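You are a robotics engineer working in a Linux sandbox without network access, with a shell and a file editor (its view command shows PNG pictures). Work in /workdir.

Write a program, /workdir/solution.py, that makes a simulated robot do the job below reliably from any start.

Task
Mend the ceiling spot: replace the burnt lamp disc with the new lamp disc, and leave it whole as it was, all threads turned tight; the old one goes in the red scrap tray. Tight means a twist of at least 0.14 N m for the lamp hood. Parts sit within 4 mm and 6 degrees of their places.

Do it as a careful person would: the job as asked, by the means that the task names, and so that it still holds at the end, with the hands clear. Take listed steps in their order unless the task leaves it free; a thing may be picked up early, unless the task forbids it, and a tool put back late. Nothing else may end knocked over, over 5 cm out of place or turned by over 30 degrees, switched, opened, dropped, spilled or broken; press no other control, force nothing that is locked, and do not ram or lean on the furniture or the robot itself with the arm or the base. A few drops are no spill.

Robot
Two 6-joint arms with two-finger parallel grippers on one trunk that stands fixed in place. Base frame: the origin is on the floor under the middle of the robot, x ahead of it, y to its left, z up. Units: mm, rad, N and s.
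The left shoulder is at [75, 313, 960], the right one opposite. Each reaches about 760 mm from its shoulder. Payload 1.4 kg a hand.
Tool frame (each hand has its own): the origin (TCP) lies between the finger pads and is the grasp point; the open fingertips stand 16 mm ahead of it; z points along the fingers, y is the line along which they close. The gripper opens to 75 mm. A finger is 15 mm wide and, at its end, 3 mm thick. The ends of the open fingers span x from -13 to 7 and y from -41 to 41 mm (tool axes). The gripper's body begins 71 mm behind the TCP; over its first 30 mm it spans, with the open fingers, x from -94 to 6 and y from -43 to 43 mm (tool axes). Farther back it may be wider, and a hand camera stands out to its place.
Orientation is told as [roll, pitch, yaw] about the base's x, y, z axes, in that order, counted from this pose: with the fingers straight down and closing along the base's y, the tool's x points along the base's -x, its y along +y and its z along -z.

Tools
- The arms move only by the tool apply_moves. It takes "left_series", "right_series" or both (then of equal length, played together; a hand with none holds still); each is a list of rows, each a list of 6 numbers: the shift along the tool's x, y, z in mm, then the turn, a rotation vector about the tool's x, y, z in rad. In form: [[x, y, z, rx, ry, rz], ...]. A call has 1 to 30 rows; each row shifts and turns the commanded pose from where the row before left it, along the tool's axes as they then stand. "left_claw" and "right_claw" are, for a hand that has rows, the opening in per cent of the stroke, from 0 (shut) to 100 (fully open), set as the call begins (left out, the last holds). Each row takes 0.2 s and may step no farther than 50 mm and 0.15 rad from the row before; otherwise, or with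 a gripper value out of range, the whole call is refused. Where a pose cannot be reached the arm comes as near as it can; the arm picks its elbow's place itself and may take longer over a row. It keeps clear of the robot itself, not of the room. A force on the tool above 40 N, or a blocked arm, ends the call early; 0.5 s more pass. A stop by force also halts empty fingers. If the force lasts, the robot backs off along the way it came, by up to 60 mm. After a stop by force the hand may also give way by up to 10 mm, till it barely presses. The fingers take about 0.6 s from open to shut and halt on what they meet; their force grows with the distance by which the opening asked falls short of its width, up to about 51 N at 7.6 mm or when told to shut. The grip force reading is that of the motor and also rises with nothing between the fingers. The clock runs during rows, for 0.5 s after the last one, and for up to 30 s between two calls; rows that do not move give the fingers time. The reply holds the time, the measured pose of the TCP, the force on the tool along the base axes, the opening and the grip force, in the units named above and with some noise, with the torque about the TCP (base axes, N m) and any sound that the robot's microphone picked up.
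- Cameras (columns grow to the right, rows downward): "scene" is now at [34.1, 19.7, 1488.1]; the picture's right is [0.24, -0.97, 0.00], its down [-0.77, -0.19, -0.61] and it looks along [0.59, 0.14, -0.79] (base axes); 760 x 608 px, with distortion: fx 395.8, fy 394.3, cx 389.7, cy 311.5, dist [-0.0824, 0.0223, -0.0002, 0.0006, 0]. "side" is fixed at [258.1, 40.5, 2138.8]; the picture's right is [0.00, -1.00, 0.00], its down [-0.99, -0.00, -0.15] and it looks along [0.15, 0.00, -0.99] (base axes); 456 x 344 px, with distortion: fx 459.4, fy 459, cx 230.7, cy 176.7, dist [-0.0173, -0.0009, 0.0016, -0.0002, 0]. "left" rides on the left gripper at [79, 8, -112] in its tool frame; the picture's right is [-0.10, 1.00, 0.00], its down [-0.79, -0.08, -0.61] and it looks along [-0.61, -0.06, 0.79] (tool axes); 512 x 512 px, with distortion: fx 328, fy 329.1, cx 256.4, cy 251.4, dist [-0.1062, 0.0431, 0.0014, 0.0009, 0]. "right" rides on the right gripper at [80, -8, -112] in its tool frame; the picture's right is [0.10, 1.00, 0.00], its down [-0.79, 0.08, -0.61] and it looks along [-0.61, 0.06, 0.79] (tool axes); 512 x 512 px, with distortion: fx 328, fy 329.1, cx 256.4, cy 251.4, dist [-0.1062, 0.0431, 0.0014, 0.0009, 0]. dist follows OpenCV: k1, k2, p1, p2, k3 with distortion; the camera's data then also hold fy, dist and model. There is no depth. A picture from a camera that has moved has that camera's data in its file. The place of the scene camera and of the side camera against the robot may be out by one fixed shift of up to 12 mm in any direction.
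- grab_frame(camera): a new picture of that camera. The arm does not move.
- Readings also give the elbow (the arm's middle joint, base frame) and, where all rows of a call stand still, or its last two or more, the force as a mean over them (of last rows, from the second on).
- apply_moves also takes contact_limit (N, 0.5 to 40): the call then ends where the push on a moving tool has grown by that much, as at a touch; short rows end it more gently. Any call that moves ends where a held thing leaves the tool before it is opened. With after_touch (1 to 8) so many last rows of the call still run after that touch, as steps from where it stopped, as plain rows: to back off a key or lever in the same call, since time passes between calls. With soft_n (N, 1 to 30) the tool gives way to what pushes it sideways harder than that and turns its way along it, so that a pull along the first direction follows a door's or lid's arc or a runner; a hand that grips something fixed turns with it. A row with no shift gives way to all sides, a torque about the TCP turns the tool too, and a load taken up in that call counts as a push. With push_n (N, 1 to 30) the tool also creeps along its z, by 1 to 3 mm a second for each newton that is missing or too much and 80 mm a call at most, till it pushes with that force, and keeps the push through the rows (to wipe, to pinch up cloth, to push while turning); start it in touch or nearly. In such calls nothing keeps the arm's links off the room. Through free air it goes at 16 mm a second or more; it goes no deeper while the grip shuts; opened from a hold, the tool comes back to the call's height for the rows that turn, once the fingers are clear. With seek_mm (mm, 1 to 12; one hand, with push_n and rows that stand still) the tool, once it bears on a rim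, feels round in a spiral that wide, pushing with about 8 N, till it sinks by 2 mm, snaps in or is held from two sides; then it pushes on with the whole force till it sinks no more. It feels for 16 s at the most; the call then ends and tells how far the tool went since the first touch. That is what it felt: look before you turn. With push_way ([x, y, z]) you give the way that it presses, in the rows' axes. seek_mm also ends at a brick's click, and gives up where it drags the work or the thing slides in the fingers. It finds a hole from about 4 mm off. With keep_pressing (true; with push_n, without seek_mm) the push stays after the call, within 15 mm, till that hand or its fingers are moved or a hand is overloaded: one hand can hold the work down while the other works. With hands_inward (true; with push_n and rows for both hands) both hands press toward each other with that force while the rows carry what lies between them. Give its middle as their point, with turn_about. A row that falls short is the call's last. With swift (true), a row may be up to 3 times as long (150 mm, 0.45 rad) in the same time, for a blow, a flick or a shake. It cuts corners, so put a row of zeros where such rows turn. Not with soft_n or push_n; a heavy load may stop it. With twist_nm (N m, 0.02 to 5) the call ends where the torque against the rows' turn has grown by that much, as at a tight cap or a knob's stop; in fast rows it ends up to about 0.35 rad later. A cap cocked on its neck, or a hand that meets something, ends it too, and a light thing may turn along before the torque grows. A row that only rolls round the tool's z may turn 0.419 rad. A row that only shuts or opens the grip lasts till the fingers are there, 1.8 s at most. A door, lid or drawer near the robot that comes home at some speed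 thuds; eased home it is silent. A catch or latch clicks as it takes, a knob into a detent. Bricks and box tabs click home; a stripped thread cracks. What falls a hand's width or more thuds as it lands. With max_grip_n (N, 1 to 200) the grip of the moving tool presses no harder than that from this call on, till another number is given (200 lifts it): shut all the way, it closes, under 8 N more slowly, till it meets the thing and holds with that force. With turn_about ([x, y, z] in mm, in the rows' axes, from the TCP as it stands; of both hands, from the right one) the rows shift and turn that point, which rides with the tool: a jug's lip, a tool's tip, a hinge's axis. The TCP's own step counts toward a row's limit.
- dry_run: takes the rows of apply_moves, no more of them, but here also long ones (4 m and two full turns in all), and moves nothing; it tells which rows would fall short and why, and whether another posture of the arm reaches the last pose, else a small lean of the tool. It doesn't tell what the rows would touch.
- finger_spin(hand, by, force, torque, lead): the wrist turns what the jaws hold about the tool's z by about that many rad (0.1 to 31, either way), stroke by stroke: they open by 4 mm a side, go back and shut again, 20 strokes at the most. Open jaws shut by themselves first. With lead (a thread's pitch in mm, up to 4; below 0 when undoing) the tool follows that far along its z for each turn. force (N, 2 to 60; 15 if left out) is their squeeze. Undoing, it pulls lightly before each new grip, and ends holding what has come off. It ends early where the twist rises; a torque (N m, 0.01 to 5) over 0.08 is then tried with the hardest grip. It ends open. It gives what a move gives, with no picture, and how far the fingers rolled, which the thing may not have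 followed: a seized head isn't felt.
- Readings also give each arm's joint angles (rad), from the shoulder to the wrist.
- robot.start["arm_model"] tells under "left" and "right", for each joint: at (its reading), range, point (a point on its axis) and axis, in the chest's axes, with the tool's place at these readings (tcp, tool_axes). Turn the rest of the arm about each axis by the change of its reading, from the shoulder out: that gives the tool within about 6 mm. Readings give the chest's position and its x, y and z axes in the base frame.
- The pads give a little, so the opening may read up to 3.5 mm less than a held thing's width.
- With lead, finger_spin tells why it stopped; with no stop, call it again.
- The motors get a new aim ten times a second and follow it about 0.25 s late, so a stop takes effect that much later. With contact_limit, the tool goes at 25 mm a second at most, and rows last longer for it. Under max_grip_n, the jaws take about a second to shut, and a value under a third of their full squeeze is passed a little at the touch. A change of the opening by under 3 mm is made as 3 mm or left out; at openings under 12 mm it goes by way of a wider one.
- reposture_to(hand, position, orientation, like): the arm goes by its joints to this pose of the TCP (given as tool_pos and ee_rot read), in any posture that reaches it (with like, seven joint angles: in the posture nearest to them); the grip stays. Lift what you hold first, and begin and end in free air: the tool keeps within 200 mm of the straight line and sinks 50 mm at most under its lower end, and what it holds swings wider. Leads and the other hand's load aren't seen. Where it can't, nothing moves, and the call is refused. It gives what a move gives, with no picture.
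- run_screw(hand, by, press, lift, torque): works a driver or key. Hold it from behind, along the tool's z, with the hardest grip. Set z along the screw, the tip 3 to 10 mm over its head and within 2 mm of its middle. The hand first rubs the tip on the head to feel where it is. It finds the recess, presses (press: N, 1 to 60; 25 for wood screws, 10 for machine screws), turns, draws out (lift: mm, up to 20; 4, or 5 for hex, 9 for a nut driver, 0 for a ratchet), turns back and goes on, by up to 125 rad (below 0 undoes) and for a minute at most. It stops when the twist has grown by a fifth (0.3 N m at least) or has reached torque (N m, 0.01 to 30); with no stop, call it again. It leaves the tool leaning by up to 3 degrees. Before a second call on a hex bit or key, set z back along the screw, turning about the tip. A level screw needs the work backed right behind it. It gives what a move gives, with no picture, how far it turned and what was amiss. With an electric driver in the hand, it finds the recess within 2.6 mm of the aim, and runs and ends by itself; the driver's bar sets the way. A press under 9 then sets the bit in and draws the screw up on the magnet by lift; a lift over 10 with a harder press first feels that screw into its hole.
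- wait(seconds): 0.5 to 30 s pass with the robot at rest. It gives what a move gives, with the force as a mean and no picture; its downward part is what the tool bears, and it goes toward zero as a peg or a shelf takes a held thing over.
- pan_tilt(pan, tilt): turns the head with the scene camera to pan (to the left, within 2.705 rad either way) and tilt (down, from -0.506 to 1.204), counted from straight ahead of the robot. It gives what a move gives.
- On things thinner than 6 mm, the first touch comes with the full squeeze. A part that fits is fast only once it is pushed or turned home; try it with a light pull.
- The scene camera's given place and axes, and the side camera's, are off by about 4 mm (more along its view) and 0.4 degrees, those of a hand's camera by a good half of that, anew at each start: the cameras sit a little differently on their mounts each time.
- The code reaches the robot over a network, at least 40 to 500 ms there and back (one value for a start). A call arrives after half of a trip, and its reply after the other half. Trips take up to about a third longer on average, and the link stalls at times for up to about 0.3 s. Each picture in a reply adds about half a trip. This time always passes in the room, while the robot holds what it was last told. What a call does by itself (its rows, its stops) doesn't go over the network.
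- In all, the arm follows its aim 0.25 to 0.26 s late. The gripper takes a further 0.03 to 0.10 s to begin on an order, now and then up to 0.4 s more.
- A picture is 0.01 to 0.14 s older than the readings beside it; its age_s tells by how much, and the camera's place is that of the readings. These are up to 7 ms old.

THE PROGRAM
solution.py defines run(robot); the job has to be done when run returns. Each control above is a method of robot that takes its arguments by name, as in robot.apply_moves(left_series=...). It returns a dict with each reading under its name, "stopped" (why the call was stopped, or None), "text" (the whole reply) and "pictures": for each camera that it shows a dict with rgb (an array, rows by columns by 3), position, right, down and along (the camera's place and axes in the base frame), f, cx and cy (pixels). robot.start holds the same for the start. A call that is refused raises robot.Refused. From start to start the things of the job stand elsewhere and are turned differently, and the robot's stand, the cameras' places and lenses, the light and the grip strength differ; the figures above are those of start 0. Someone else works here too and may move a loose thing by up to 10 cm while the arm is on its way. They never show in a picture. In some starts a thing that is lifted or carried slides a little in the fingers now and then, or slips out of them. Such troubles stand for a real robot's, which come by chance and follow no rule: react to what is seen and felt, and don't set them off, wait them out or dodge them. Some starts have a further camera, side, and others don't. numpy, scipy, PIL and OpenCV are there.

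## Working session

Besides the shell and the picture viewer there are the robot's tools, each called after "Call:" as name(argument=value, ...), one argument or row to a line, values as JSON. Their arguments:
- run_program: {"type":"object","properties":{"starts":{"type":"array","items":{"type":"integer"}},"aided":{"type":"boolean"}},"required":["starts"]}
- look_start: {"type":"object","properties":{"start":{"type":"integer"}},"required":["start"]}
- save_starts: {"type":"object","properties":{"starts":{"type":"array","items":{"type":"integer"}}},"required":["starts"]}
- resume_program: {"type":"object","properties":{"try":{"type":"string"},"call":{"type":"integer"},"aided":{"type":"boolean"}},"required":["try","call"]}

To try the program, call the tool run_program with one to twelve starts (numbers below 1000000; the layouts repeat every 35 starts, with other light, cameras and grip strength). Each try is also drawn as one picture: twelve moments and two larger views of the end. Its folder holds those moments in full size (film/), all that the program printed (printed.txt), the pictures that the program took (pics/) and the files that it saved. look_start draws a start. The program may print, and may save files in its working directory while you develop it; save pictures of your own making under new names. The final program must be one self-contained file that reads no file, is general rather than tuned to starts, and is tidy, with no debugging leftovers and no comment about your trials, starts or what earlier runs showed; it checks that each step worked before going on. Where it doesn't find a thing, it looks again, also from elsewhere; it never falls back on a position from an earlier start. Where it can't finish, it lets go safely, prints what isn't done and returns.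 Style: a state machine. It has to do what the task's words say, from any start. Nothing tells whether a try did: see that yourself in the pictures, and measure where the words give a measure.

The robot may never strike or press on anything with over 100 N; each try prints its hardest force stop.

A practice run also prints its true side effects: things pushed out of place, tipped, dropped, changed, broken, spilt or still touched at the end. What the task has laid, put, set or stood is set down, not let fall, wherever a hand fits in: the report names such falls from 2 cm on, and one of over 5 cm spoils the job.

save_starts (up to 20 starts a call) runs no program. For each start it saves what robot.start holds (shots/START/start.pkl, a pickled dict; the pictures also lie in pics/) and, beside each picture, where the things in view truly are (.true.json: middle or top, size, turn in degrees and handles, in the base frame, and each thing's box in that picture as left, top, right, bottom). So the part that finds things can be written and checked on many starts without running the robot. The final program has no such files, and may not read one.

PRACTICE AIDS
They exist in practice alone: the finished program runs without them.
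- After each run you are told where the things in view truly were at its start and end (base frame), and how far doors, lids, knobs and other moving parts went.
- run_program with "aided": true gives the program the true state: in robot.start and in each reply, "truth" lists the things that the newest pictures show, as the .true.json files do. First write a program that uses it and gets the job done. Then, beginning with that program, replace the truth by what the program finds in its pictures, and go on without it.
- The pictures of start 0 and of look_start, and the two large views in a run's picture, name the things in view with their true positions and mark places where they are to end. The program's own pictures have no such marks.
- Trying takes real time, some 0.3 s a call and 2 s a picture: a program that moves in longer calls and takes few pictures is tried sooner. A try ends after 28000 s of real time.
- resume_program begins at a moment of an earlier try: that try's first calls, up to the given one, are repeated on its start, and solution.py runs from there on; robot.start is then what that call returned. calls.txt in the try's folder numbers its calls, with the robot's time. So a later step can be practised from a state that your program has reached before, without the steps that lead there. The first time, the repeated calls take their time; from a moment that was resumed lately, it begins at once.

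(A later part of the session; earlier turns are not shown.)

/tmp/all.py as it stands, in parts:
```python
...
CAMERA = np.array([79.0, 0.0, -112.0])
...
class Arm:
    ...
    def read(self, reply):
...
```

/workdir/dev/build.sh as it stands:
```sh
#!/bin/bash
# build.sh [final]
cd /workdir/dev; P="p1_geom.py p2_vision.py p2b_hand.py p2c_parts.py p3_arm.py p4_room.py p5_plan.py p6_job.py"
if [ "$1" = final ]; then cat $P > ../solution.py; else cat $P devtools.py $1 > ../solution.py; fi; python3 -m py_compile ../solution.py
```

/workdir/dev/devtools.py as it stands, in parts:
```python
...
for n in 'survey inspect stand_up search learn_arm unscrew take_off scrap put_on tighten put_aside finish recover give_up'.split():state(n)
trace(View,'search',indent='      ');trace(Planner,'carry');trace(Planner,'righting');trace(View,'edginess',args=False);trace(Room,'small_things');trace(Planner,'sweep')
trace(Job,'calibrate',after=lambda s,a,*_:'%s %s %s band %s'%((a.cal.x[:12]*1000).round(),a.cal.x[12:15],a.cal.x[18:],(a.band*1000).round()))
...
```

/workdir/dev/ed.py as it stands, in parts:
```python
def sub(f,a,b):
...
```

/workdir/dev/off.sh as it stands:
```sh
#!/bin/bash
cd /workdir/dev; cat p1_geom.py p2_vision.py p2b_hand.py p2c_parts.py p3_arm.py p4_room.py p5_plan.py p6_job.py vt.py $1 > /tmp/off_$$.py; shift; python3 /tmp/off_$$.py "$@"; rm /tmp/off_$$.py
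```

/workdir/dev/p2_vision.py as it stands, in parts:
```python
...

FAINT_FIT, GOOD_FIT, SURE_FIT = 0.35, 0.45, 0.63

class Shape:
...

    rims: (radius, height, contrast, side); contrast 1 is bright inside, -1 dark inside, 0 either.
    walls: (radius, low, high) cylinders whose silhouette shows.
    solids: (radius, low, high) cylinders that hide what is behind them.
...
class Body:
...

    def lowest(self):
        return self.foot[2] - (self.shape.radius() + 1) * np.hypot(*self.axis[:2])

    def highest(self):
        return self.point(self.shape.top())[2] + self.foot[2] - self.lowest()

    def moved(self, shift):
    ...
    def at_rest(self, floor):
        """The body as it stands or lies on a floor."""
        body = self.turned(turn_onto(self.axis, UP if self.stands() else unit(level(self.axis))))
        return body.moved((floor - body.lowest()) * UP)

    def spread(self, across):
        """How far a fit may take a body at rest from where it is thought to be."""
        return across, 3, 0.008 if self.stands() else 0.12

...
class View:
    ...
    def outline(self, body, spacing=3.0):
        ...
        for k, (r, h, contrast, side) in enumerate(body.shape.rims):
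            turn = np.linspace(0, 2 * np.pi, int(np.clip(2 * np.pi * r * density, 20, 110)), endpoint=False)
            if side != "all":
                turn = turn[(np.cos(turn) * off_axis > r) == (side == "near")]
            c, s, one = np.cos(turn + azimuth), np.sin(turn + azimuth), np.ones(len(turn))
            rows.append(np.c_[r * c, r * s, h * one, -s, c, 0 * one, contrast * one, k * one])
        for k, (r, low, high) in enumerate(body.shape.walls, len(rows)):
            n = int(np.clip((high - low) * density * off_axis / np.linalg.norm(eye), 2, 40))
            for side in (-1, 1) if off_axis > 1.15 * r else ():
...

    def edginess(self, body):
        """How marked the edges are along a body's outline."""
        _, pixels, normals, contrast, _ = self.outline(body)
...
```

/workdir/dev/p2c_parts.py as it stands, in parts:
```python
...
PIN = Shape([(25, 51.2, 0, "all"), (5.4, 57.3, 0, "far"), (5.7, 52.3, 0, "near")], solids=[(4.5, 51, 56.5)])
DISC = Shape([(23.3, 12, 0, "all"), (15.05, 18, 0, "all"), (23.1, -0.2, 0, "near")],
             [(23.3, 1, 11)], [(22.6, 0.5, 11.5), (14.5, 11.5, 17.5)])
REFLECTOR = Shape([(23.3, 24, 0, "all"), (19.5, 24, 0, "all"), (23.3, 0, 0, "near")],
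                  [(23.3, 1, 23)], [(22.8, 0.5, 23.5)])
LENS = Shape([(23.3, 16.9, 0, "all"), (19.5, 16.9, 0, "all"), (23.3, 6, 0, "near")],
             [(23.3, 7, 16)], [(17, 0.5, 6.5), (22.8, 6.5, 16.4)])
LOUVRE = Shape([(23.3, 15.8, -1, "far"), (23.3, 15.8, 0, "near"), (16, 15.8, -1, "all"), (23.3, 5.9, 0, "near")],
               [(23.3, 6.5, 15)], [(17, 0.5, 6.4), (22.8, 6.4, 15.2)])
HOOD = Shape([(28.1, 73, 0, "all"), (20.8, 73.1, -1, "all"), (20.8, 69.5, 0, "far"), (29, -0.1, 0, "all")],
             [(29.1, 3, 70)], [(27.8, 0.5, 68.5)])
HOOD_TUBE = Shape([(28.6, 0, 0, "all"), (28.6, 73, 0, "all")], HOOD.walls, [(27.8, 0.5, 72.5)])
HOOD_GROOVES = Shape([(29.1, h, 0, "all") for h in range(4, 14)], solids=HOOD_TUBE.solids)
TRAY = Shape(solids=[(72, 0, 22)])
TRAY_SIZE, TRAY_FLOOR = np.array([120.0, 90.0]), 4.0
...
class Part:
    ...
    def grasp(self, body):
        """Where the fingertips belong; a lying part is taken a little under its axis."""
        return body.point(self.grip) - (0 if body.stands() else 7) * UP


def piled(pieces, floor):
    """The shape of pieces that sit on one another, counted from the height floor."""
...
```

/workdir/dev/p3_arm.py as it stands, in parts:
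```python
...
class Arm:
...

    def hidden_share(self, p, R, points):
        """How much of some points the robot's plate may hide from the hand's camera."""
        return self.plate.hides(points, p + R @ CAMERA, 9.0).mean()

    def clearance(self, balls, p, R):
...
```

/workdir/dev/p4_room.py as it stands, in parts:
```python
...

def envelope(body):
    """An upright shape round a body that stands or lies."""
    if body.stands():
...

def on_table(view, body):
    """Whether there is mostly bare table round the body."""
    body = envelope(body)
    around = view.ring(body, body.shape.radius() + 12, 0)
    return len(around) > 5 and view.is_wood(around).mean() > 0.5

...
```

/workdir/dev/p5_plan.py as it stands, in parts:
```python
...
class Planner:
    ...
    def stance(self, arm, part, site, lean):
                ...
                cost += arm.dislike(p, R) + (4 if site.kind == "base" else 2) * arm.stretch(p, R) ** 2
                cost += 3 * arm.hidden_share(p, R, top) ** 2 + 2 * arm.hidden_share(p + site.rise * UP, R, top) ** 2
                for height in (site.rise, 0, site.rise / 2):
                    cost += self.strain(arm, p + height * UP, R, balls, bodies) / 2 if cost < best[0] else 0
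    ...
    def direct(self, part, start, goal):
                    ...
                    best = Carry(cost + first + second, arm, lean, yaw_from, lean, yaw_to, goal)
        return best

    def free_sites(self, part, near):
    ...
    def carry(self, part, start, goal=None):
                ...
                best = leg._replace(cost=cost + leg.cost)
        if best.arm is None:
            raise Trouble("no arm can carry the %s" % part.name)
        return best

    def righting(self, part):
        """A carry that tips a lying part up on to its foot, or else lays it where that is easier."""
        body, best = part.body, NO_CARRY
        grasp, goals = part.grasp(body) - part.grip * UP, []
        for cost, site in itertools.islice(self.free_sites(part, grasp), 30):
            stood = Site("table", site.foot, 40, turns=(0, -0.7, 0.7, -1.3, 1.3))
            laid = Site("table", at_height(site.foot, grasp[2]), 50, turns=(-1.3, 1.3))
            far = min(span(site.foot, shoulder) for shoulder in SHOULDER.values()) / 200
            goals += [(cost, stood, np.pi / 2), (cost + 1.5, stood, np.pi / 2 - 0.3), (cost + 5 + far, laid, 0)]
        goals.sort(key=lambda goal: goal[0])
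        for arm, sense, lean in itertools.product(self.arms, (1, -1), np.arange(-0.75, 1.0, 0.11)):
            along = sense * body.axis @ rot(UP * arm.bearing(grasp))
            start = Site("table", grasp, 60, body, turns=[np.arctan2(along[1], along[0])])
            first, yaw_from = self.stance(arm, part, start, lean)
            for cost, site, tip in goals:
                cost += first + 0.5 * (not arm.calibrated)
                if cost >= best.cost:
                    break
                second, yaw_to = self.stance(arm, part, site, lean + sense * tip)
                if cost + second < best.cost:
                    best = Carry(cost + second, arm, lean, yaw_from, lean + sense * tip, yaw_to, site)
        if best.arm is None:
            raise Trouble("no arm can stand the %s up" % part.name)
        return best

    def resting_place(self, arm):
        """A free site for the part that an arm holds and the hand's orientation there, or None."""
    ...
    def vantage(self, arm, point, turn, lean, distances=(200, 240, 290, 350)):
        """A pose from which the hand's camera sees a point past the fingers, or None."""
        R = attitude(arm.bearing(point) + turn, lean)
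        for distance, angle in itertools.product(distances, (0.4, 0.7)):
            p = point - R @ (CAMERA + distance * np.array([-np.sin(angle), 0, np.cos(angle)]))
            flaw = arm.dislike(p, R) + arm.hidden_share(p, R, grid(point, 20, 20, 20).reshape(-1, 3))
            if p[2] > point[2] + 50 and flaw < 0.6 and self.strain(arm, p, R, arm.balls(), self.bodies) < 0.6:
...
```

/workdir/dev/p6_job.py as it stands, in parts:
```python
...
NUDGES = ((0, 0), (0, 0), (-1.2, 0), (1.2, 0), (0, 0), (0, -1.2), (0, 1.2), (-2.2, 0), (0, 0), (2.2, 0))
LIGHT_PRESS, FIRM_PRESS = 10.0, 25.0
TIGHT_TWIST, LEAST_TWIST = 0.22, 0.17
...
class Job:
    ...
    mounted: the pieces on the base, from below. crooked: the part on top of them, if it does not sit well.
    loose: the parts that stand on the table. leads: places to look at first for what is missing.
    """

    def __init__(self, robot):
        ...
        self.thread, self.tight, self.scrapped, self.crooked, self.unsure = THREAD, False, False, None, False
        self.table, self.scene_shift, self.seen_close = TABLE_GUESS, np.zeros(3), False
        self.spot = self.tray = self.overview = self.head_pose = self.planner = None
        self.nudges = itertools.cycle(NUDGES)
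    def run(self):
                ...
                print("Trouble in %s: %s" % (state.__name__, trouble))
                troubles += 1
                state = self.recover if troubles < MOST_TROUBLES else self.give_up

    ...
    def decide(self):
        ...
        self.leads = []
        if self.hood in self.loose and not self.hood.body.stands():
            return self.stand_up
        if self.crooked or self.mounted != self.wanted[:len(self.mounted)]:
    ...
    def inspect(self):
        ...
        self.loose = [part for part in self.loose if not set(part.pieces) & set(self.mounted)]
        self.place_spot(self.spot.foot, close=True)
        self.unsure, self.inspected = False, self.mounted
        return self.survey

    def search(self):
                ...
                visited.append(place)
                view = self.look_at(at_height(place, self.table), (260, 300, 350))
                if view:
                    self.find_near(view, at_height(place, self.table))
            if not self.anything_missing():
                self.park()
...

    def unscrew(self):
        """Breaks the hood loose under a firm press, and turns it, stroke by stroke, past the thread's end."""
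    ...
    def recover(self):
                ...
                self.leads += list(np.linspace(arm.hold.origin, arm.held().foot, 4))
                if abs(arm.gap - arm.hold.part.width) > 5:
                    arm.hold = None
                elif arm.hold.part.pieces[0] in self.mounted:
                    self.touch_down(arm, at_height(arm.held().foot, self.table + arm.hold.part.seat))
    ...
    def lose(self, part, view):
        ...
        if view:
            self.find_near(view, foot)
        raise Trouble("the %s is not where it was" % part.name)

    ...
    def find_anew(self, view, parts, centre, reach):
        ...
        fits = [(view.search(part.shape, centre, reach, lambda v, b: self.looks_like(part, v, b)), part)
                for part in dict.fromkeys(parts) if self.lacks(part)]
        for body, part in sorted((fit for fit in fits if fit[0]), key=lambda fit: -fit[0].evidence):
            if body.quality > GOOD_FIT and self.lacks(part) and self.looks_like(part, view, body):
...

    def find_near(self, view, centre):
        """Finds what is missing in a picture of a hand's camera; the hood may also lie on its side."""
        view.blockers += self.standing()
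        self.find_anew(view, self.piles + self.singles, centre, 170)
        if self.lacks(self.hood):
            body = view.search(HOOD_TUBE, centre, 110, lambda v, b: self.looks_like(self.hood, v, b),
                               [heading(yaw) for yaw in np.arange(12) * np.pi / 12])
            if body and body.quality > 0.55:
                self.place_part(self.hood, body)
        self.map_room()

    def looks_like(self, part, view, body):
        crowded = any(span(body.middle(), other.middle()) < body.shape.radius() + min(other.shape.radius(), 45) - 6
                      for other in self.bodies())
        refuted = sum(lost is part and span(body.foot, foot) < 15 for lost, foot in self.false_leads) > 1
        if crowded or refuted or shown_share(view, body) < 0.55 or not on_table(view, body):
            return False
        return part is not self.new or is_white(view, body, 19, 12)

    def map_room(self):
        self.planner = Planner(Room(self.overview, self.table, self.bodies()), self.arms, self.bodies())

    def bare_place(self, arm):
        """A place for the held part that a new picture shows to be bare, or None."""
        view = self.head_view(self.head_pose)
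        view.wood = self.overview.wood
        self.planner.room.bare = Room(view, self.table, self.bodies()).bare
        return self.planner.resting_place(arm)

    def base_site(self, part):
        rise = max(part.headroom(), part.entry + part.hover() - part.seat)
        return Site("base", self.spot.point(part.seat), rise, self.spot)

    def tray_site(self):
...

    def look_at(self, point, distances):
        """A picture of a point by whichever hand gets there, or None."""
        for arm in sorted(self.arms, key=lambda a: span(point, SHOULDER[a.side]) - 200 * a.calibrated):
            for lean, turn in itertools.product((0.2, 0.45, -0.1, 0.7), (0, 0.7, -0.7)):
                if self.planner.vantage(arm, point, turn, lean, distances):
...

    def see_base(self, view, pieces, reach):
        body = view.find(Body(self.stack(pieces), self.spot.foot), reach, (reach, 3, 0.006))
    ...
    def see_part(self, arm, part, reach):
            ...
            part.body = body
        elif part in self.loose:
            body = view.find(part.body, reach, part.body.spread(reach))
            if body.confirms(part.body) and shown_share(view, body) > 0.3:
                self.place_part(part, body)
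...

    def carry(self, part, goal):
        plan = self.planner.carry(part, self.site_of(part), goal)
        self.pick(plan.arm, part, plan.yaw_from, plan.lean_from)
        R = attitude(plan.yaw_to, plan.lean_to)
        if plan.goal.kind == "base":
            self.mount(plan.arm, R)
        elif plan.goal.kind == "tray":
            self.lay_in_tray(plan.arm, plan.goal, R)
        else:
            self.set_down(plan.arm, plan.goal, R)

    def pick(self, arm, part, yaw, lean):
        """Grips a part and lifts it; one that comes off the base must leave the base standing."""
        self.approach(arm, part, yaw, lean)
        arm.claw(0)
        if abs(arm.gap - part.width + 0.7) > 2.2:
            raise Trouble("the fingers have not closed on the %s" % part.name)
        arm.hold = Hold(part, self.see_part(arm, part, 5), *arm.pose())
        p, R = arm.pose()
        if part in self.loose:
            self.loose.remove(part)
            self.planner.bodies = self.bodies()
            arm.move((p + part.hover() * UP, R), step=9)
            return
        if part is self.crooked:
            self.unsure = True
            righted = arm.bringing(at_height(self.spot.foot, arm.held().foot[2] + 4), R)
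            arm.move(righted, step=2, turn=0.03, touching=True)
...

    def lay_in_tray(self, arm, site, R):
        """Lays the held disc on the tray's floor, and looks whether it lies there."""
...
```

View /tmp/s.png

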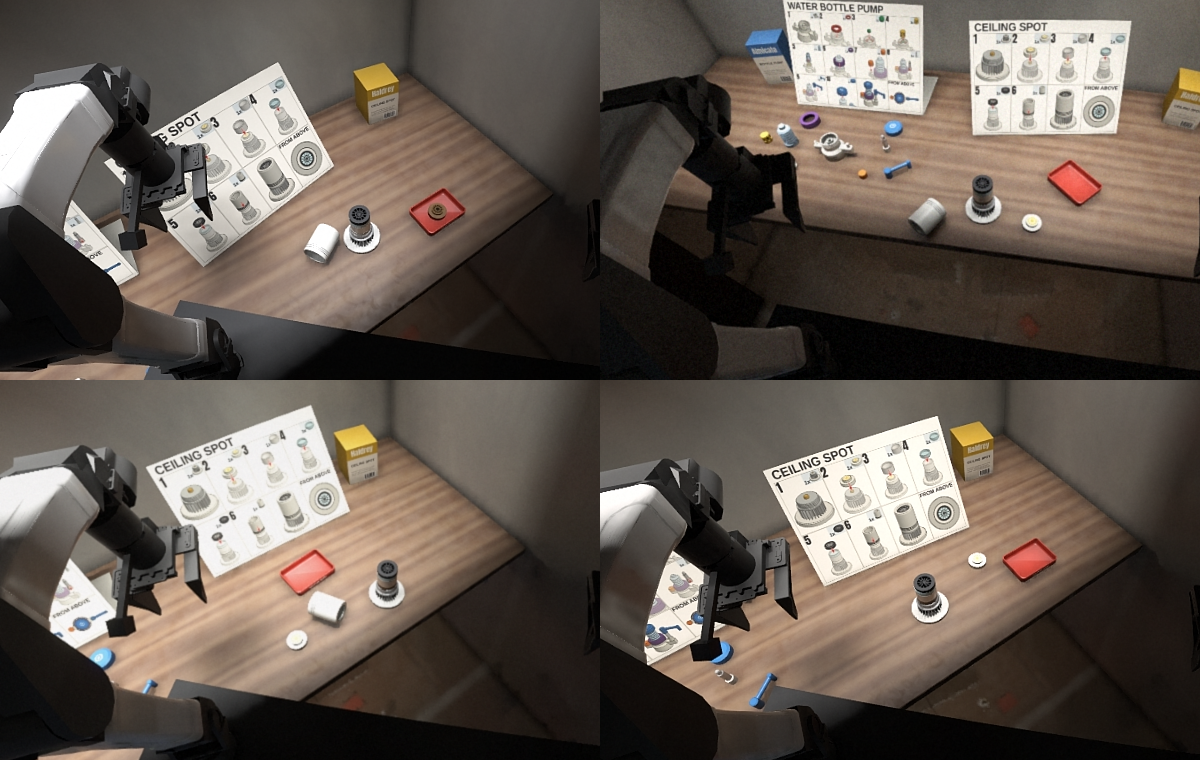

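```bash
cd /workdir/dev; cat > t50.py <<'E'
import re
# list hand pictures that show a piece with tilt > 30
for run in sorted(glob.glob('/workdir/runs/0[2-4]*')):
    seen={}
    for fn in sorted(glob.glob(run+'/v*.pkl')):
        try:d=pickle.load(open(fn,'rb'))
        except Exception:continue
        for t in d.get('truth') or []:
            if t.get('tilt',0)>45 and any(w in t['name'] for w in('lamp','reflector','lens','louvre')):
                seen.setdefault((t['name'][-10:],int(round(t['tilt'],-1))),[]).append(fn[-7:-4])
    if seen:print(run[-11:],{k:(len(v),v[0],v[-1]) for k,v in seen.items()})
d=pickle.load(open('/workdir/runs/043_start91/v132.pkl','rb'));print([t for t in d['truth'] if 'refl' in t['name']])
E
time ./off.sh t50.py
```

```text
/029_start7 {('lamp hood', 90): (184, '001', '999')}
/030_start7 {('lamp hood', 90): (57, '009', '246')}
/031_start7 {('lamp hood', 90): (9, '005', '029')}
032_start30 {(' lamp disc', 90): (144, '224', '656'), ('reflector', 90): (144, '224', '656'), ('osted lens', 90): (144, '224', '656'), ('louvre', 180): (144, '224', '656')}
040_start46 {('louvre', 50): (1, '119', '119')}
043_start79 {(' lamp disc', 180): (6, '152', '166')}
043_start84 {('lamp hood', 90): (93, '107', '381')}
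043_start85 {(' lamp disc', 180): (51, '165', '344')}
043_start86 {('lamp hood', 90): (1, '226', '226')}
043_start87 {('lamp hood', 90): (56, '107', '272')}
043_start88 {('lamp hood', 90): (1, '229', '229')}
043_start90 {('lamp hood', 90): (38, '107', '227')}
043_start91 {('reflector', 180): (21, '127', '203'), ('osted lens', 180): (21, '127', '203')}
[{'name': 'reflector', 'centre': [376.0, 201.0, 752.0], 'size': [47.0, 47.0, 24.0], 'yaw': 36.0, 'tilt': 180, 'foot_top_z': [740.0, 764.0]}]
real	0m13.095s
user	0m1.254s
sys	0m2.228s
```

```bash
cd /workdir/dev; cat > t51.py <<'E'
def shots(run,word,tilt=None,n=4,lo=0,hi=9999):
    out=[]
    for fn in sorted(glob.glob('/workdir/runs/'+run+'/v*.pkl')):
        if not lo<=int(fn.split('/v')[-1][:-4])<=hi:continue
        d=pickle.load(open(fn,'rb'))
        for t in d.get('truth') or []:
            if word in t['name'] and (tilt is None or abs(t.get('tilt',0)-tilt)<20):
                v=loadv(fn);p=np.array(t['centre']);c=v.pixel(p)
                if v.shows(grid(p,25,25,25).reshape(-1,3)).all() and np.linalg.norm(p-v.eye)<330 and all(np.linalg.norm(v.eye-o[0].eye)>60 for o in out):out.append((v,p))
    return sorted(out,key=lambda o:np.linalg.norm(o[1]-o[0].eye))[:n]
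def crop(v,p,mm=48,out=250,text=''):
    c=v.pixel(p);z=out/2/(mm*v.focal[0]/np.linalg.norm(p-v.eye));M=np.array([[z,0,out/2-z*c[0]],[0,z,out/2-z*c[1]]])
    im=(255*(v.rgb/255.)**.65).astype('uint8')[...,::-1];im=cv2.warpAffine(np.ascontiguousarray(im),M,(out,out),flags=cv2.INTER_CUBIC)[::-1,::-1].copy();cv2.putText(im,v.name[:-4]+' '+text,(4,16),0,.5,(0,255,255),1);return im
if len(sys.argv)>1 and sys.argv[1]=='51':
  ims=[]
  for run,word,tilt in (('032_start30','new',90),('032_start30','refl',90),('032_start30','lens',90),('032_start30','louvre',180),('043_start91','refl',180),('043_start91','lens',180),('043_start91','louvre',0),('043_start85','burnt',180),('043_start90','hood',90)):
    ims+=[crop(v,p,text=word+str(tilt)) for v,p in shots(run,word,tilt,2)]
  sheet(ims,6,'/tmp/s.png')
E
time ./off.sh t51.py 51
```

```text
real	0m11.205s
user	0m10.764s
sys	0m0.592s
```

View /tmp/s.png

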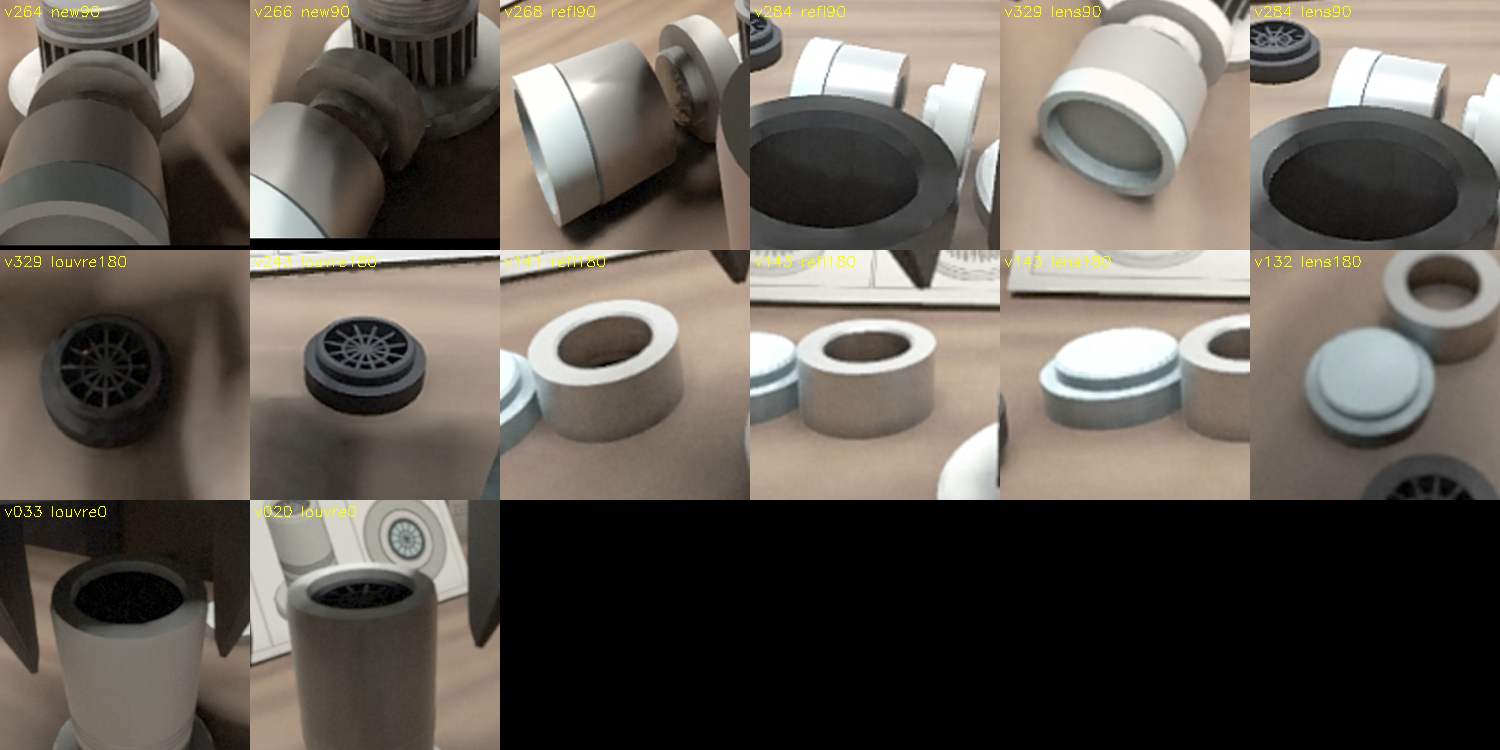

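```bash
cd /workdir/dev; mkdir -p old/c9 && cp p*.py old/c9/; cat > /tmp/e.py <<'E'
import sys;sys.path.insert(0,'/workdir/dev')
from ed import sub
f='p2_vision.py'
sub(f,'''    rims: (radius, height, contrast, side); contrast 1 is bright inside, -1 dark inside, 0 either.
''','''    rims: (radius, height, contrast, side); contrast 1 is bright inside, -1 dark inside, 0 either;
        side is the part that shows from above (all, near, far), or under for a rim that shows only from below.
''')
sub(f,'''    def lowest(self):
        return self.foot[2] - (self.shape.radius() + 1) * np.hypot(*self.axis[:2])

    def highest(self):
        return self.point(self.shape.top())[2] + self.foot[2] - self.lowest()
''','''    def lies(self):
        return abs(self.axis[2]) <= 0.75

    def lowest(self):
        end = min(self.foot[2], self.point(self.shape.top())[2])
        return end - (self.shape.radius() + 1) * np.hypot(*self.axis[:2])

    def highest(self):
        return 2 * self.middle()[2] - self.lowest()
''')
sub(f,'''        """The body as it stands or lies on a floor."""
        body = self.turned(turn_onto(self.axis, UP if self.stands() else unit(level(self.axis))))
''','''        """The body as it rests on a floor: on its foot, on its side or upside down."""
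        body = self.turned(turn_onto(self.axis, unit(level(self.axis) if self.lies() else self.axis[2] * UP)))
''')
sub(f,'''0.008 if self.stands() else 0.12''','''0.12 if self.lies() else 0.008''')
sub(f,'''            turn = np.linspace(0, 2 * np.pi, int(np.clip(2 * np.pi * r * density, 20, 110)), endpoint=False)
            if side != "all":
''','''            turn = np.linspace(0, 2 * np.pi, int(np.clip(2 * np.pi * r * density, 20, 110)), endpoint=False)
            if eye[2] < h and (side == "under" or r > body.shape.radius()):
                contrast = 0
            elif eye[2] < h or side == "under":
                continue
            elif side != "all":
''')
sub(f,'''        for k, (r, low, high) in enumerate(body.shape.walls, len(rows)):''','''        for k, (r, low, high) in enumerate(body.shape.walls, len(body.shape.rims)):''')
f='p2c_parts.py'
sub(f,'''DISC = Shape([(23.3, 12, 0, "all"), (15.05, 18, 0, "all"), (23.1, -0.2, 0, "near")],''','''DISC = Shape([(23.3, 12, 0, "all"), (15.05, 18, 0, "all"), (23.1, -0.2, 0, "near"), (6, 0, 0, "under")],''')
sub(f,'''(19.5, 24, 0, "all"), (23.3, 0, 0, "near")],''','''(19.5, 24, 0, "all"), (23.3, 0, 0, "near"), (15.3, 0, 0, "under")],''')
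sub(f,'''(19.5, 16.9, 0, "all"), (23.3, 6, 0, "near")],''','''(19.5, 16.9, 0, "all"), (23.3, 6, 0, "near"), (19, 0, 0, "under")],''')
sub(f,'''(23.3, 5.9, 0, "near")],
               [(23.3, 6.5, 15)]''','''(23.3, 5.9, 0, "near"),
                (19, 0, 0, "under"), (16, 0, 0, "under")],
               [(23.3, 6.5, 15)]''')
sub(f,'''(29, -0.1, 0, "all")],
''','''(29, -0.1, 0, "all"),
              (26, 0, 0, "under")],
''')
E
python3 /tmp/e.py; cat > t52.py <<'E'
exec(open('t51.py').read())
import time,warnings;warnings.simplefilter('ignore')
j=Job.__new__(Job)
optics=[Part("reflector", REFLECTOR, 24, 5, 64, 70), Part("lens", LENS, 17, 8.5, 82, 88),Part("louvre", LOUVRE, 16, 8.5, 93, 99)]
S=dict(refl=REFLECTOR,lens=LENS,louvre=LOUVRE,new=DISC,burnt=DISC,hood=HOOD,rl=pile(optics[:2]).shape)
LEVEL=[heading(a) for a in np.arange(24)*np.pi/12]
ims=[]
for run,word,tilt,keys in (('032_start30','new',90,['new']),('032_start30','refl',90,['refl','rl']),('032_start30','louvre',180,['louvre','lens']),('043_start91','refl',180,['refl','lens']),('043_start91','lens',180,['lens','refl','louvre'])):
  for v,p in shots(run,word,tilt,3):
    best=None;line=''
    for k in keys:
      for nm,axes in(('up',[UP]),('inv',[-UP]),('lie',LEVEL)):
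        t=time.time();b=v.search(S[k],at_height(p,741),30,lambda v,b:span(b.middle(),p)<28,axes)
        if b:
            line+=' %s-%s %.2f/%.0f'%(k,nm,b.quality,b.evidence)
            if best is None or b.evidence>best[0].evidence:best=(b,k+nm)
    print(v.name,word,tilt,line,'%.1fs'%(time.time()-t));ims.append(draw(v,[best[0]],text=best[1],out=250))
sheet(ims,5,'/tmp/s.png')
E
time ./off.sh t52.py
```

```text
v264.pkl new 90  new-up 0.32/-15 new-inv 0.24/-28 new-lie 0.56/20 2.0s
v266.pkl new 90  new-up 0.28/-22 new-inv 0.27/-23 new-lie 0.54/24 1.9s
v243.pkl new 90  new-up 0.30/-15 new-inv 0.37/-4 new-lie 0.65/41 1.7s
v268.pkl refl 90  refl-up 0.31/-19 refl-inv 0.33/-15 refl-lie 0.57/40 rl-up 0.30/-25 rl-inv 0.39/-1 rl-lie 0.57/45 2.2s
v284.pkl refl 90  refl-up 0.31/-15 refl-lie 0.53/11 rl-up 0.37/-4 rl-inv 0.37/-4 rl-lie 0.42/2 1.0s
v329.pkl refl 90  refl-up 0.40/-1 refl-inv 0.39/-1 refl-lie 0.75/55 rl-up 0.31/-14 rl-inv 0.50/13 rl-lie 0.88/83 0.2s
v329.pkl louvre 180  louvre-up 0.54/19 louvre-inv 0.74/84 louvre-lie 0.46/15 lens-up 0.65/37 lens-inv 0.63/38 lens-lie 0.51/17 0.3s
v243.pkl louvre 180  louvre-up 0.66/35 louvre-inv 0.81/87 louvre-lie 0.45/13 lens-up 0.91/71 lens-inv 0.77/52 lens-lie 0.47/10 1.0s
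v141.pkl refl 180  refl-up 0.68/45 refl-inv 0.81/69 refl-lie 0.42/3 lens-up 0.48/11 lens-inv 0.38/-3 lens-lie 0.37/-5 1.1s
v143.pkl refl 180  refl-up 0.65/38 refl-inv 0.82/63 refl-lie 0.33/-7 lens-up 0.48/12 lens-inv 0.42/3 lens-lie 0.35/-5 0.7s
v149.pkl refl 180  refl-up 0.50/13 refl-inv 0.57/23 refl-lie 0.48/11 lens-up 0.56/21 lens-inv 0.56/19 lens-lie 0.49/12 0.8s
v143.pkl lens 180  lens-up 0.62/30 lens-inv 0.71/38 lens-lie 0.36/-5 refl-up 0.41/1 refl-inv 0.43/4 refl-lie 0.39/-2 louvre-up 0.39/-1 louvre-inv 0.61/41 louvre-lie 0.39/-3 0.8s
v132.pkl lens 180  lens-up 0.81/52 lens-inv 0.84/59 lens-lie 0.45/7 refl-up 0.45/7 refl-inv 0.37/-4 refl-lie 0.41/1 louvre-up 0.52/14 louvre-inv 0.72/65 louvre-lie 0.53/25 0.2s
real	0m35.319s
user	0m35.973s
sys	0m1.445s
```

View /tmp/s.png

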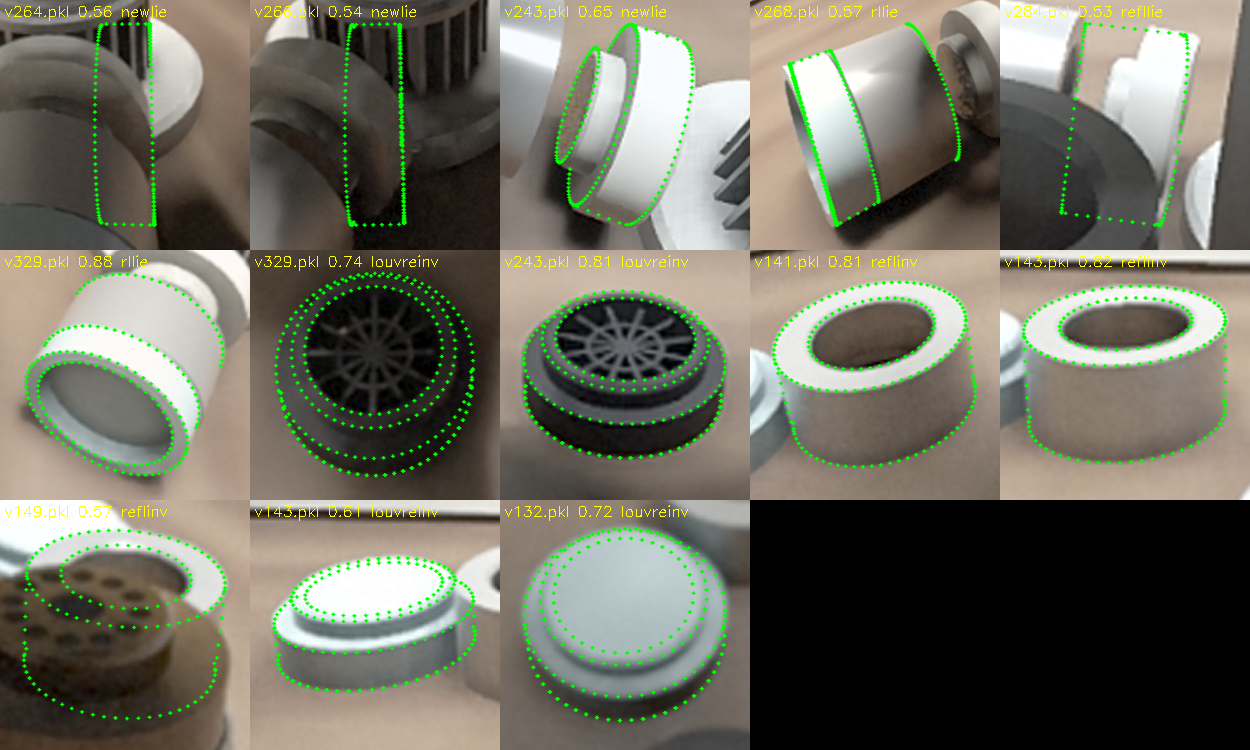

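```bash
cd /workdir/dev; cat > /tmp/e.py <<'E'
import sys;sys.path.insert(0,'/workdir/dev')
from ed import sub
f='p2_vision.py'
s=open(f).read();i=s.index('\n    def edginess');open(f,'w').write(s[:i]+'\n\n')
f='p2c_parts.py'
sub(f,'''HOOD_TUBE = Shape([(28.6, 0, 0, "all"), (28.6, 73, 0, "all")], HOOD.walls, [(27.8, 0.5, 72.5)])
HOOD_GROOVES = Shape([(29.1, h, 0, "all") for h in range(4, 14)], solids=HOOD_TUBE.solids)
''','')
sub(f,'''        """Where the fingertips belong; a lying part is taken a little under its axis."""
        return body.point(self.grip) - (0 if body.stands() else 7) * UP
''','''        """Where the fingertips belong; a lying part is taken a little under its axis."""
        if body.lies():
            return body.point(self.grip + 7) - 7 * UP
        return body.point(self.grip) if body.stands() else body.middle() - 5 * UP
''')
f='p3_arm.py'
sub(f,'''    def hidden_share(self, p, R, points):
        """How much of some points the robot's plate may hide from the hand's camera."""
        return self.plate.hides(points, p + R @ CAMERA, 9.0).mean()
''','''    def hidden_share(self, p, R, points, bodies):
        """How much of some points the robot's plate and the bodies may hide from the hand's camera."""
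        eye = p + R @ CAMERA
        return np.any([self.plate.hides(points, eye, 9.0)] + [body.hides(points, eye) for body in bodies], 0).mean()
''')
f='p4_room.py'
sub(f,'''def envelope(body):
    """An upright shape round a body that stands or lies."""''','''def is_black(view, body):
    """Whether the body is much darker than the table round it."""
    points = (3 * view.outline(body)[0] + body.middle()) / 4
    return view.usual_tint(points)[0] < view.usual_tint(surroundings(view, body))[0] - 0.55


def envelope(body):
    """An upright shape round a body in any posture."""''')
sub(f,'''def on_table(view, body):
    """Whether there is mostly bare table round the body."""
    body = envelope(body)
    around = view.ring(body, body.shape.radius() + 12, 0)
''','''def surroundings(view, body):
    body = envelope(body)
    return view.ring(body, body.shape.radius() + 12, 0)


def on_table(view, body):
    """Whether there is mostly bare table round the body."""
    around = surroundings(view, body)
''')
f='p5_plan.py'
sub(f,'''                cost += 3 * arm.hidden_share(p, R, top) ** 2 + 2 * arm.hidden_share(p + site.rise * UP, R, top) ** 2
''','''                for weight, height in ((3, 0), (2, site.rise)):
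                    cost += weight * arm.hidden_share(p + height * UP, R, top, bodies) ** 2 if cost < best[0] else 0
''')
sub(f,'''        if best.arm is None:
            raise Trouble("no arm can carry the %s" % part.name)
        return best
''','''        return best
''')
s=open(f).read();i=s.index('    def righting');k=s.index('    def resting_place')
s=s[:i]+'''    def righting(self, part):
        """A carry that tips a lying or upturned part a quarter turn toward its foot, or else moves it out of a corner."""
        body, best, goals = part.body, NO_CARRY, []
        foot = part.grasp(body) - part.grip * UP
        tips = (np.pi / 2, np.pi / 2 - 0.3) if body.lies() else (np.pi / 2 + 0.1, np.pi / 2 - 0.1)
        for cost, site in itertools.islice(self.free_sites(part, foot), 30):
            raised = (part.width / 2 - 7 - part.grip) * (not body.lies())
            tipped = Site("table", site.foot + raised * UP, 40, turns=(0, -0.7, 0.7, -1.3, 1.3))
            moved = Site("table", at_height(site.foot, foot[2]), 50, turns=(-1.3, 1.3))
            far = min(span(site.foot, shoulder) for shoulder in SHOULDER.values()) / 200
            goals += [(cost, tipped, tips[0]), (cost + 1.5, tipped, tips[1]), (cost + 5 + far, moved, 0)]
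        goals.sort(key=lambda goal: goal[0])
        for arm, sense, lean in itertools.product(self.arms, (1, -1), np.arange(-0.75, 1.0, 0.11)):
            along = sense * body.axis @ rot(UP * arm.bearing(foot))
            start = Site("table", foot, 60, body, turns=[np.arctan2(along[1], along[0])] if body.lies() else TURNS)
            first, yaw_from = self.stance(arm, part, start, lean)
            for cost, site, tip in goals:
                cost += first + 0.5 * (not arm.calibrated)
                if cost >= best.cost:
                    break
                second, yaw_to = self.stance(arm, part, site, lean + sense * tip)
                if cost + second < best.cost:
                    best = Carry(cost + second, arm, lean, yaw_from, lean + sense * tip, yaw_to, site)
        return best

'''+s[k:]
open(f,'w').write(s)
sub(f,'''        R = attitude(arm.bearing(point) + turn, lean)
        for distance''','''        R = attitude(arm.bearing(point) + turn, lean)
        others = [body for body in self.bodies if span(body.middle(), point) > body.shape.radius() + 15]
        for distance''')
sub(f,'''grid(point, 20, 20, 20).reshape(-1, 3))''','''grid(point, 20, 20, 20).reshape(-1, 3), others)''')
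f='p6_job.py'
sub(f,'''LIGHT_PRESS, FIRM''','''POSTURES = ([UP], [-UP], [heading(yaw) for yaw in np.arange(24) * np.pi / 12])
LIGHT_PRESS, FIRM''')
sub(f,'''    loose: the parts that stand on the table. leads: places to look at first for what is missing.
''','''    loose: the parts on the table. leads: places to look at first for what is missing.
    spilled: something has fallen, so that what is missing may rest in any posture.
''')
sub(f,'''        self.table, self.scene_shift, self.seen_close = TABLE_GUESS, np.zeros(3), False
''','''        self.table, self.scene_shift, self.seen_close, self.spilled = TABLE_GUESS, np.zeros(3), False, False
''')
sub(f,'''                troubles += 1
''','''                troubles += 4 if state == self.search else 1
''')
sub(f,'''        if self.hood in self.loose and not self.hood.body.stands():
''','''        if not all(part.body.stands() for part in self.loose):
''')
sub(f,'''        self.place_spot(self.spot.foot, close=True)
        self.unsure, self.inspected = False, self.mounted
''','''        self.place_spot(self.spot.foot, close=True)
        self.unsure, self.inspected = False, self.mounted
''')
s=open(f).read();i=s.index('                view = self.look_at(at_height(place, self.table), (260');k=s.index('    def unscrew')
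s=s[:i]+'''                self.look_for_missing(at_height(place, self.table))
            if not self.anything_missing():
                self.park()
                return self.decide
        self.spilled, self.false_leads = True, []
        if self.loose and self.missing():
            self.leads.append(last)
            self.carry(min(self.loose, key=lambda part: span(part.body.foot, last)), None)
        raise Trouble("not found: " + ", ".join([piece.name for piece in self.missing()] or ["the tray"]))

    def stand_up(self):
        self.carry(next(part for part in self.loose if not part.body.stands()), None)
        return self.survey

'''+s[k:]
open(f,'w').write(s)
sub(f,'''                if abs(arm.gap - arm.hold.part.width) > 5:
                    arm.hold = None
''','''                if abs(arm.gap - arm.hold.part.width) > 5:
                    arm.hold, self.spilled = None, True
''')
sub(f,'''        if view:
            self.find_near(view, foot)
        raise''','''        self.find_near(view, foot)
        raise''')
sub(f,'''                for part in dict.fromkeys(parts) if self.lacks(part)]
''','''                for part in dict.fromkeys(parts) if self.lacks(part) and not self.spilled]
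''')
s=open(f).read();i=s.index('    def find_near');k=s.index('    def map_room')
s=s[:i]+'''    def find_near(self, view, centre):
        """Finds what is missing in a picture of a hand's camera."""
        view.blockers += self.standing()
        self.find_anew(view, self.piles + self.singles, centre, 170)
        self.map_room()

    def find_fallen(self, views, centre):
        """Finds the missing part, in any posture, that the pictures together support best. Tells whether there was one."""
        best = (0, None, None)
        for part, axes, view in itertools.product(filter(self.lacks, self.piles + self.singles), POSTURES, views):
            body = view.search(part.shape, centre, 100, lambda v, b: self.looks_like(part, v, b), axes)
            fits = [other.find(body, 5, body.spread(4)) for other in views if body and body.quality > GOOD_FIT]
            if fits and np.mean([fit.quality for fit in fits]) > FALLEN_FIT:
                best = max(best, (sum(fit.evidence for fit in fits), part, body), key=lambda find: find[0])
        _, part, body = best
        if part:
            either_way = part is self.burnt and not body.lies()
            self.place_part(part, Body(part.shape, body.foot) if either_way else body)
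            for view in views:
                view.blockers.append(part.body)
        return bool(part)

    def looks_like(self, part, view, body):
        crowded = any(span(body.middle(), other.middle()) < body.shape.radius() + min(other.shape.radius(), 45) - 6
                      for other in self.bodies())
        refuted = sum(lost is part and span(body.foot, foot) < 15 for lost, foot in self.false_leads) > 1
        if crowded or refuted or shown_share(view, body) < 0.55 or not on_table(view, body):
            return False
        if part in self.optics[1:]:
            return is_black(view, body) == (part is self.optics[2])
        return part is not self.new or not body.stands() or is_white(view, body, 19, 12)

'''+s[k:]
open(f,'w').write(s)
sub(f,'''    def look_at(self, point, distances):
''','''    def look_at(self, point, distances, turns=(0, 0.7, -0.7)):
''')
sub(f,'''itertools.product((0.2, 0.45, -0.1, 0.7), (0, 0.7, -0.7))''','''itertools.product((0.2, 0.45, -0.1, 0.7), turns)''')
sub(f,'''    def see_base(''','''    def look_for_missing(self, place):
        """Looks at a place on the table; from two sides if things may have fallen."""
        sides = ((-0.6, -1.0, -0.2), (0.6, 1.0, 0.2)) if self.spilled else ((0, 0.7, -0.7),)
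        views = list(filter(None, (self.look_at(place, (260, 300, 350), turns) for turns in sides)))
        for view in views:
            self.find_near(view, place)
        while self.spilled and self.find_fallen(views, place):
            self.map_room()

    def see_base(''')
sub(f,'''        elif part in self.loose:
            body = view.find(''','''        elif part in self.loose:
            view.blockers += [other for other in self.standing() if other is not part.body]
            body = view.find(''')
s=open(f).read();i=s.index('    def carry(self, part, goal)');k=s.index('    def pick(')
s=s[:i]+'''    def carry(self, part, goal):
        """Takes a part a step toward its goal, or to a free place; if it is hemmed in, a neighbour goes first."""
        part, plan = self.plan_carry(part, goal)
        upright, R = part not in self.loose or part.body.stands(), attitude(plan.yaw_to, plan.lean_to)
        self.park(but=plan.arm)
        self.pick(plan.arm, part, plan.yaw_from, plan.lean_from)
        if not upright:
            self.tip_over(plan.arm, plan.goal, R)
        elif plan.goal.kind == "base":
            self.mount(plan.arm, R)
        elif plan.goal.kind == "tray":
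            self.lay_in_tray(plan.arm, plan.goal, R)
        else:
            self.set_down(plan.arm, plan.goal, R)

    def plan_carry(self, part, goal):
        foot = self.site_of(part).foot
        for mover in [part] + [other for other in self.loose if other is not part and span(other.body.foot, foot) < 150]:
            if mover in self.loose and not mover.body.stands():
                plan = self.planner.righting(mover)
            else:
                plan = self.planner.carry(mover, self.site_of(mover), goal if mover is part else None)
            if plan.arm:
                return mover, plan
        raise Trouble("no arm can carry the %s" % part.name)

'''+s[k:]
open(f,'w').write(s)
sub(f,'''    def lay_in_tray(''','''    def tip_over(self, arm, site, R):
        """Turns a fallen part with the hand and leaves it on the table, to be found anew."""
        part, held = arm.hold.part, arm.hold.body(np.zeros(3), R)
        arm.rise(35)
        self.travel(arm, (at_height(site.foot - held.middle(), self.table + 28 - held.lowest()), R))
        self.stand(arm)
        self.loose.remove(part)
        self.leads.append(part.body.middle())

    def lay_in_tray(''')
sub('p2_vision.py','FAINT_FIT, GOOD_FIT, SURE_FIT = 0.35, 0.45, 0.63','FAINT_FIT, GOOD_FIT, FALLEN_FIT, SURE_FIT = 0.35, 0.45, 0.56, 0.63')
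sub('devtools.py',"trace(View,'edginess',args=False);","trace(Job,'find_fallen',args=False);")
E
python3 /tmp/e.py; ./build.sh x_drop.py; cat x_resume.py x_single.py; cat ed.py
```

```text
def _resume(self):
    j=pickle.load(open(RESUME,'rb'));rb=self.robot
    for k in 'table scene_shift thread tight scrapped'.split():setattr(self,k,getattr(j,k))
    mine={p.name:p for p in self.singles+self.piles}
    self.mounted=[mine[p.name] for p in j.mounted];self.set_thread(j.thread)
    for a,b in zip(self.arms,j.arms):
        a.cal.x=b.cal.x;a.cal.agreeing=9*b.calibrated;a.calibrated,a.wood,a.shift,a.band=b.calibrated,b.wood,b.shift,b.band
    self.place_spot(j.spot.foot,True)
    for p in j.loose:self.place_part(mine[p.name],Body(p.shape,p.body.foot,p.body.axis))
    self.leads=list(j.leads);self.unsure=j.unsure
    _jrun(self)
_jrun=Job.run;Job.run=_resume


def _take_single(self):
    part=self.crooked or self.mounted[-1]
    self.carry(part, self.tray_site() if part is self.burnt else None)
    if part in self.optics:
        for turn,lean in ((0,.3),(.8,.5),(-.8,.1),(0,.7)):
            arm=min((a for a in self.arms if a.calibrated),key=lambda a:span(a.pose()[0],part.body.foot))
            pose=self.planner.vantage(arm,part.body.point(10),turn,lean,(200,260))
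            if pose:self.travel(arm,pose);arm.look()
    return self.survey
_take_single.__name__='take_off';Job.take_off=_take_single;state('take_off')
def sub(f,a,b):
    f='/workdir/dev/'+f;s=open(f).read();assert s.count(a)==1,(f,s.count(a),a);open(f,'w').write(s.replace(a,b))
```

```bash
cd /workdir/dev; cat > x_resume.py <<'E'


def _resume(self):
    js=[pickle.load(open('/workdir/runs/%s/job%s.pkl'%tuple(r.split(':')),'rb')) for r in RESUME.split(',')]
    j=min(js,key=lambda j:sum(np.linalg.norm(a.read_p-b.read_p) for a,b in zip(j.arms,self.arms)))
    for k in 'table scene_shift thread tight scrapped'.split():setattr(self,k,getattr(j,k))
    mine={p.name:p for p in self.singles+self.piles}
    self.mounted=[mine[p.name] for p in j.mounted];self.set_thread(j.thread)
    for a,b in zip(self.arms,j.arms):
        a.cal.x=b.cal.x;a.cal.agreeing=9*b.calibrated;a.calibrated,a.wood,a.shift,a.band=b.calibrated,b.wood,b.shift,b.band
    self.place_spot(j.spot.foot,True)
    for p in j.loose:self.place_part(mine[p.name],Body(mine[p.name].shape,p.body.foot,p.body.axis))
    self.leads=list(j.leads);self.unsure=j.unsure;self.spilled=getattr(j,'spilled',True)
    self.inspected=[mine[p.name] for p in getattr(j,'inspected',j.mounted)]
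    _jrun(self)
_jrun=Job.run;Job.run=_resume
E
cat > x_early.py <<'E'


_decide=Job.decide
def decide(self):
    nxt=_decide(self)
    if self.spilled and nxt.__name__ in('unscrew','take_off','scrap','put_on','tighten') and not self.crooked:
        self.robot.grab_frame(camera='scene')
        print('RECOVERED mounted',brief(self.mounted),'loose',[(brief(p),p.body.foot[:2].round()) for p in self.loose]);return None
    return nxt
Job.decide=decide
E
cat > rs.sh <<'E'
#!/bin/bash
# rs.sh RUN:N[,RUN:N...] [extra]
cd /workdir/dev; ./build.sh "x_resume.py $2"; echo "RESUME='$1';MOST_TROUBLES=${MT:-9}" >> ../solution.py
E
for r in 043_start91 043_start86 043_start87 043_start88 043_start90 032_start30; do echo $r; grep -E "^==|DROP" ../runs/$r/log.txt | grep -A5 -E "DROP|== recover" | cut -c1-40 | head -7 | tr '\n' ';'; echo; done; grep -E "^==" ../runs/043_start88/log.txt | tr '\n' ';' | cut -c1-900
```

```text
043_start91
#118 DROP refle+lens+louvr in set_down f;== recover 120 t=245;== put_aside 122 t=247;== survey 122 t=247;== inspect 125 t=252;== survey 127 t=257;== search 130 t=267;
043_start86
#217 DROP hood in mount foot [321. 228. ;== recover 219 t=395;== put_aside 221 t=398;== survey 221 t=398;== inspect 224 t=402;== survey 226 t=408;== put_on 229 t=417;
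043_start87
#98 DROP hood in set_down foot [515. 200;== recover 100 t=210;== put_aside 102 t=213;== survey 102 t=213;== inspect 105 t=217;== survey 107 t=223;== take_off 110 t=233;
043_start88
#118 DROP refle+lens+louvr in set_down f;== recover 120 t=247;== put_aside 122 t=249;== survey 122 t=249;== inspect 125 t=254;== survey 127 t=260;== search 130 t=268;
043_start90
#98 DROP hood in set_down foot [459.  98;== recover 100 t=220;== put_aside 102 t=222;== survey 102 t=222;== inspect 105 t=227;== survey 107 t=233;== take_off 114 t=249;
032_start30
== recover 224 t=429;== put_aside 225 t=431;== survey 233 t=446;== inspect 236 t=451;== survey 238 t=456;== search 241 t=462;== recover 295 t=581;
== survey 0 t=0;== learn_arm 4 t=6;== survey 22 t=39;== unscrew 25 t=44;== survey 83 t=187;== take_off 86 t=192;== survey 103 t=221;== take_off 106 t=225;== recover 120 t=247;== put_aside 122 t=249;== survey 122 t=249;== inspect 125 t=254;== survey 127 t=260;== search 130 t=268;== take_off 133 t=282;== survey 152 t=312;== put_on 155 t=320;== survey 180 t=352;== put_on 183 t=357;== survey 207 t=389;== put_on 210 t=394;== recover 222 t=412;== put_aside 224 t=414;== survey 224 t=414;== inspect 227 t=419;== survey 229 t=424;== put_on 232 t=432;== recover 232 t=432;== put_aside 232 t=432;== survey 232 t=432;== put_on 234 t=434;== recover 234 t=434;== put_aside 234 t=434;== survey 234 t=434;== put_on 236 t=436;== recover 236 t=436;== put_aside 236 t=436;== survey 236 t=436;== put_on 238 t=438;== recover 238 t=438;== put_aside 238 t=438;== survey 238 t=438;== put_on 240 t=440;== give_up 240 t=4
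```

```bash
cd /workdir/dev; ./rs.sh 043_start91:125,043_start86:224,043_start87:105,043_start88:227,043_start90:105,032_start30:236 x_early.py
```

```text
(no output)
```

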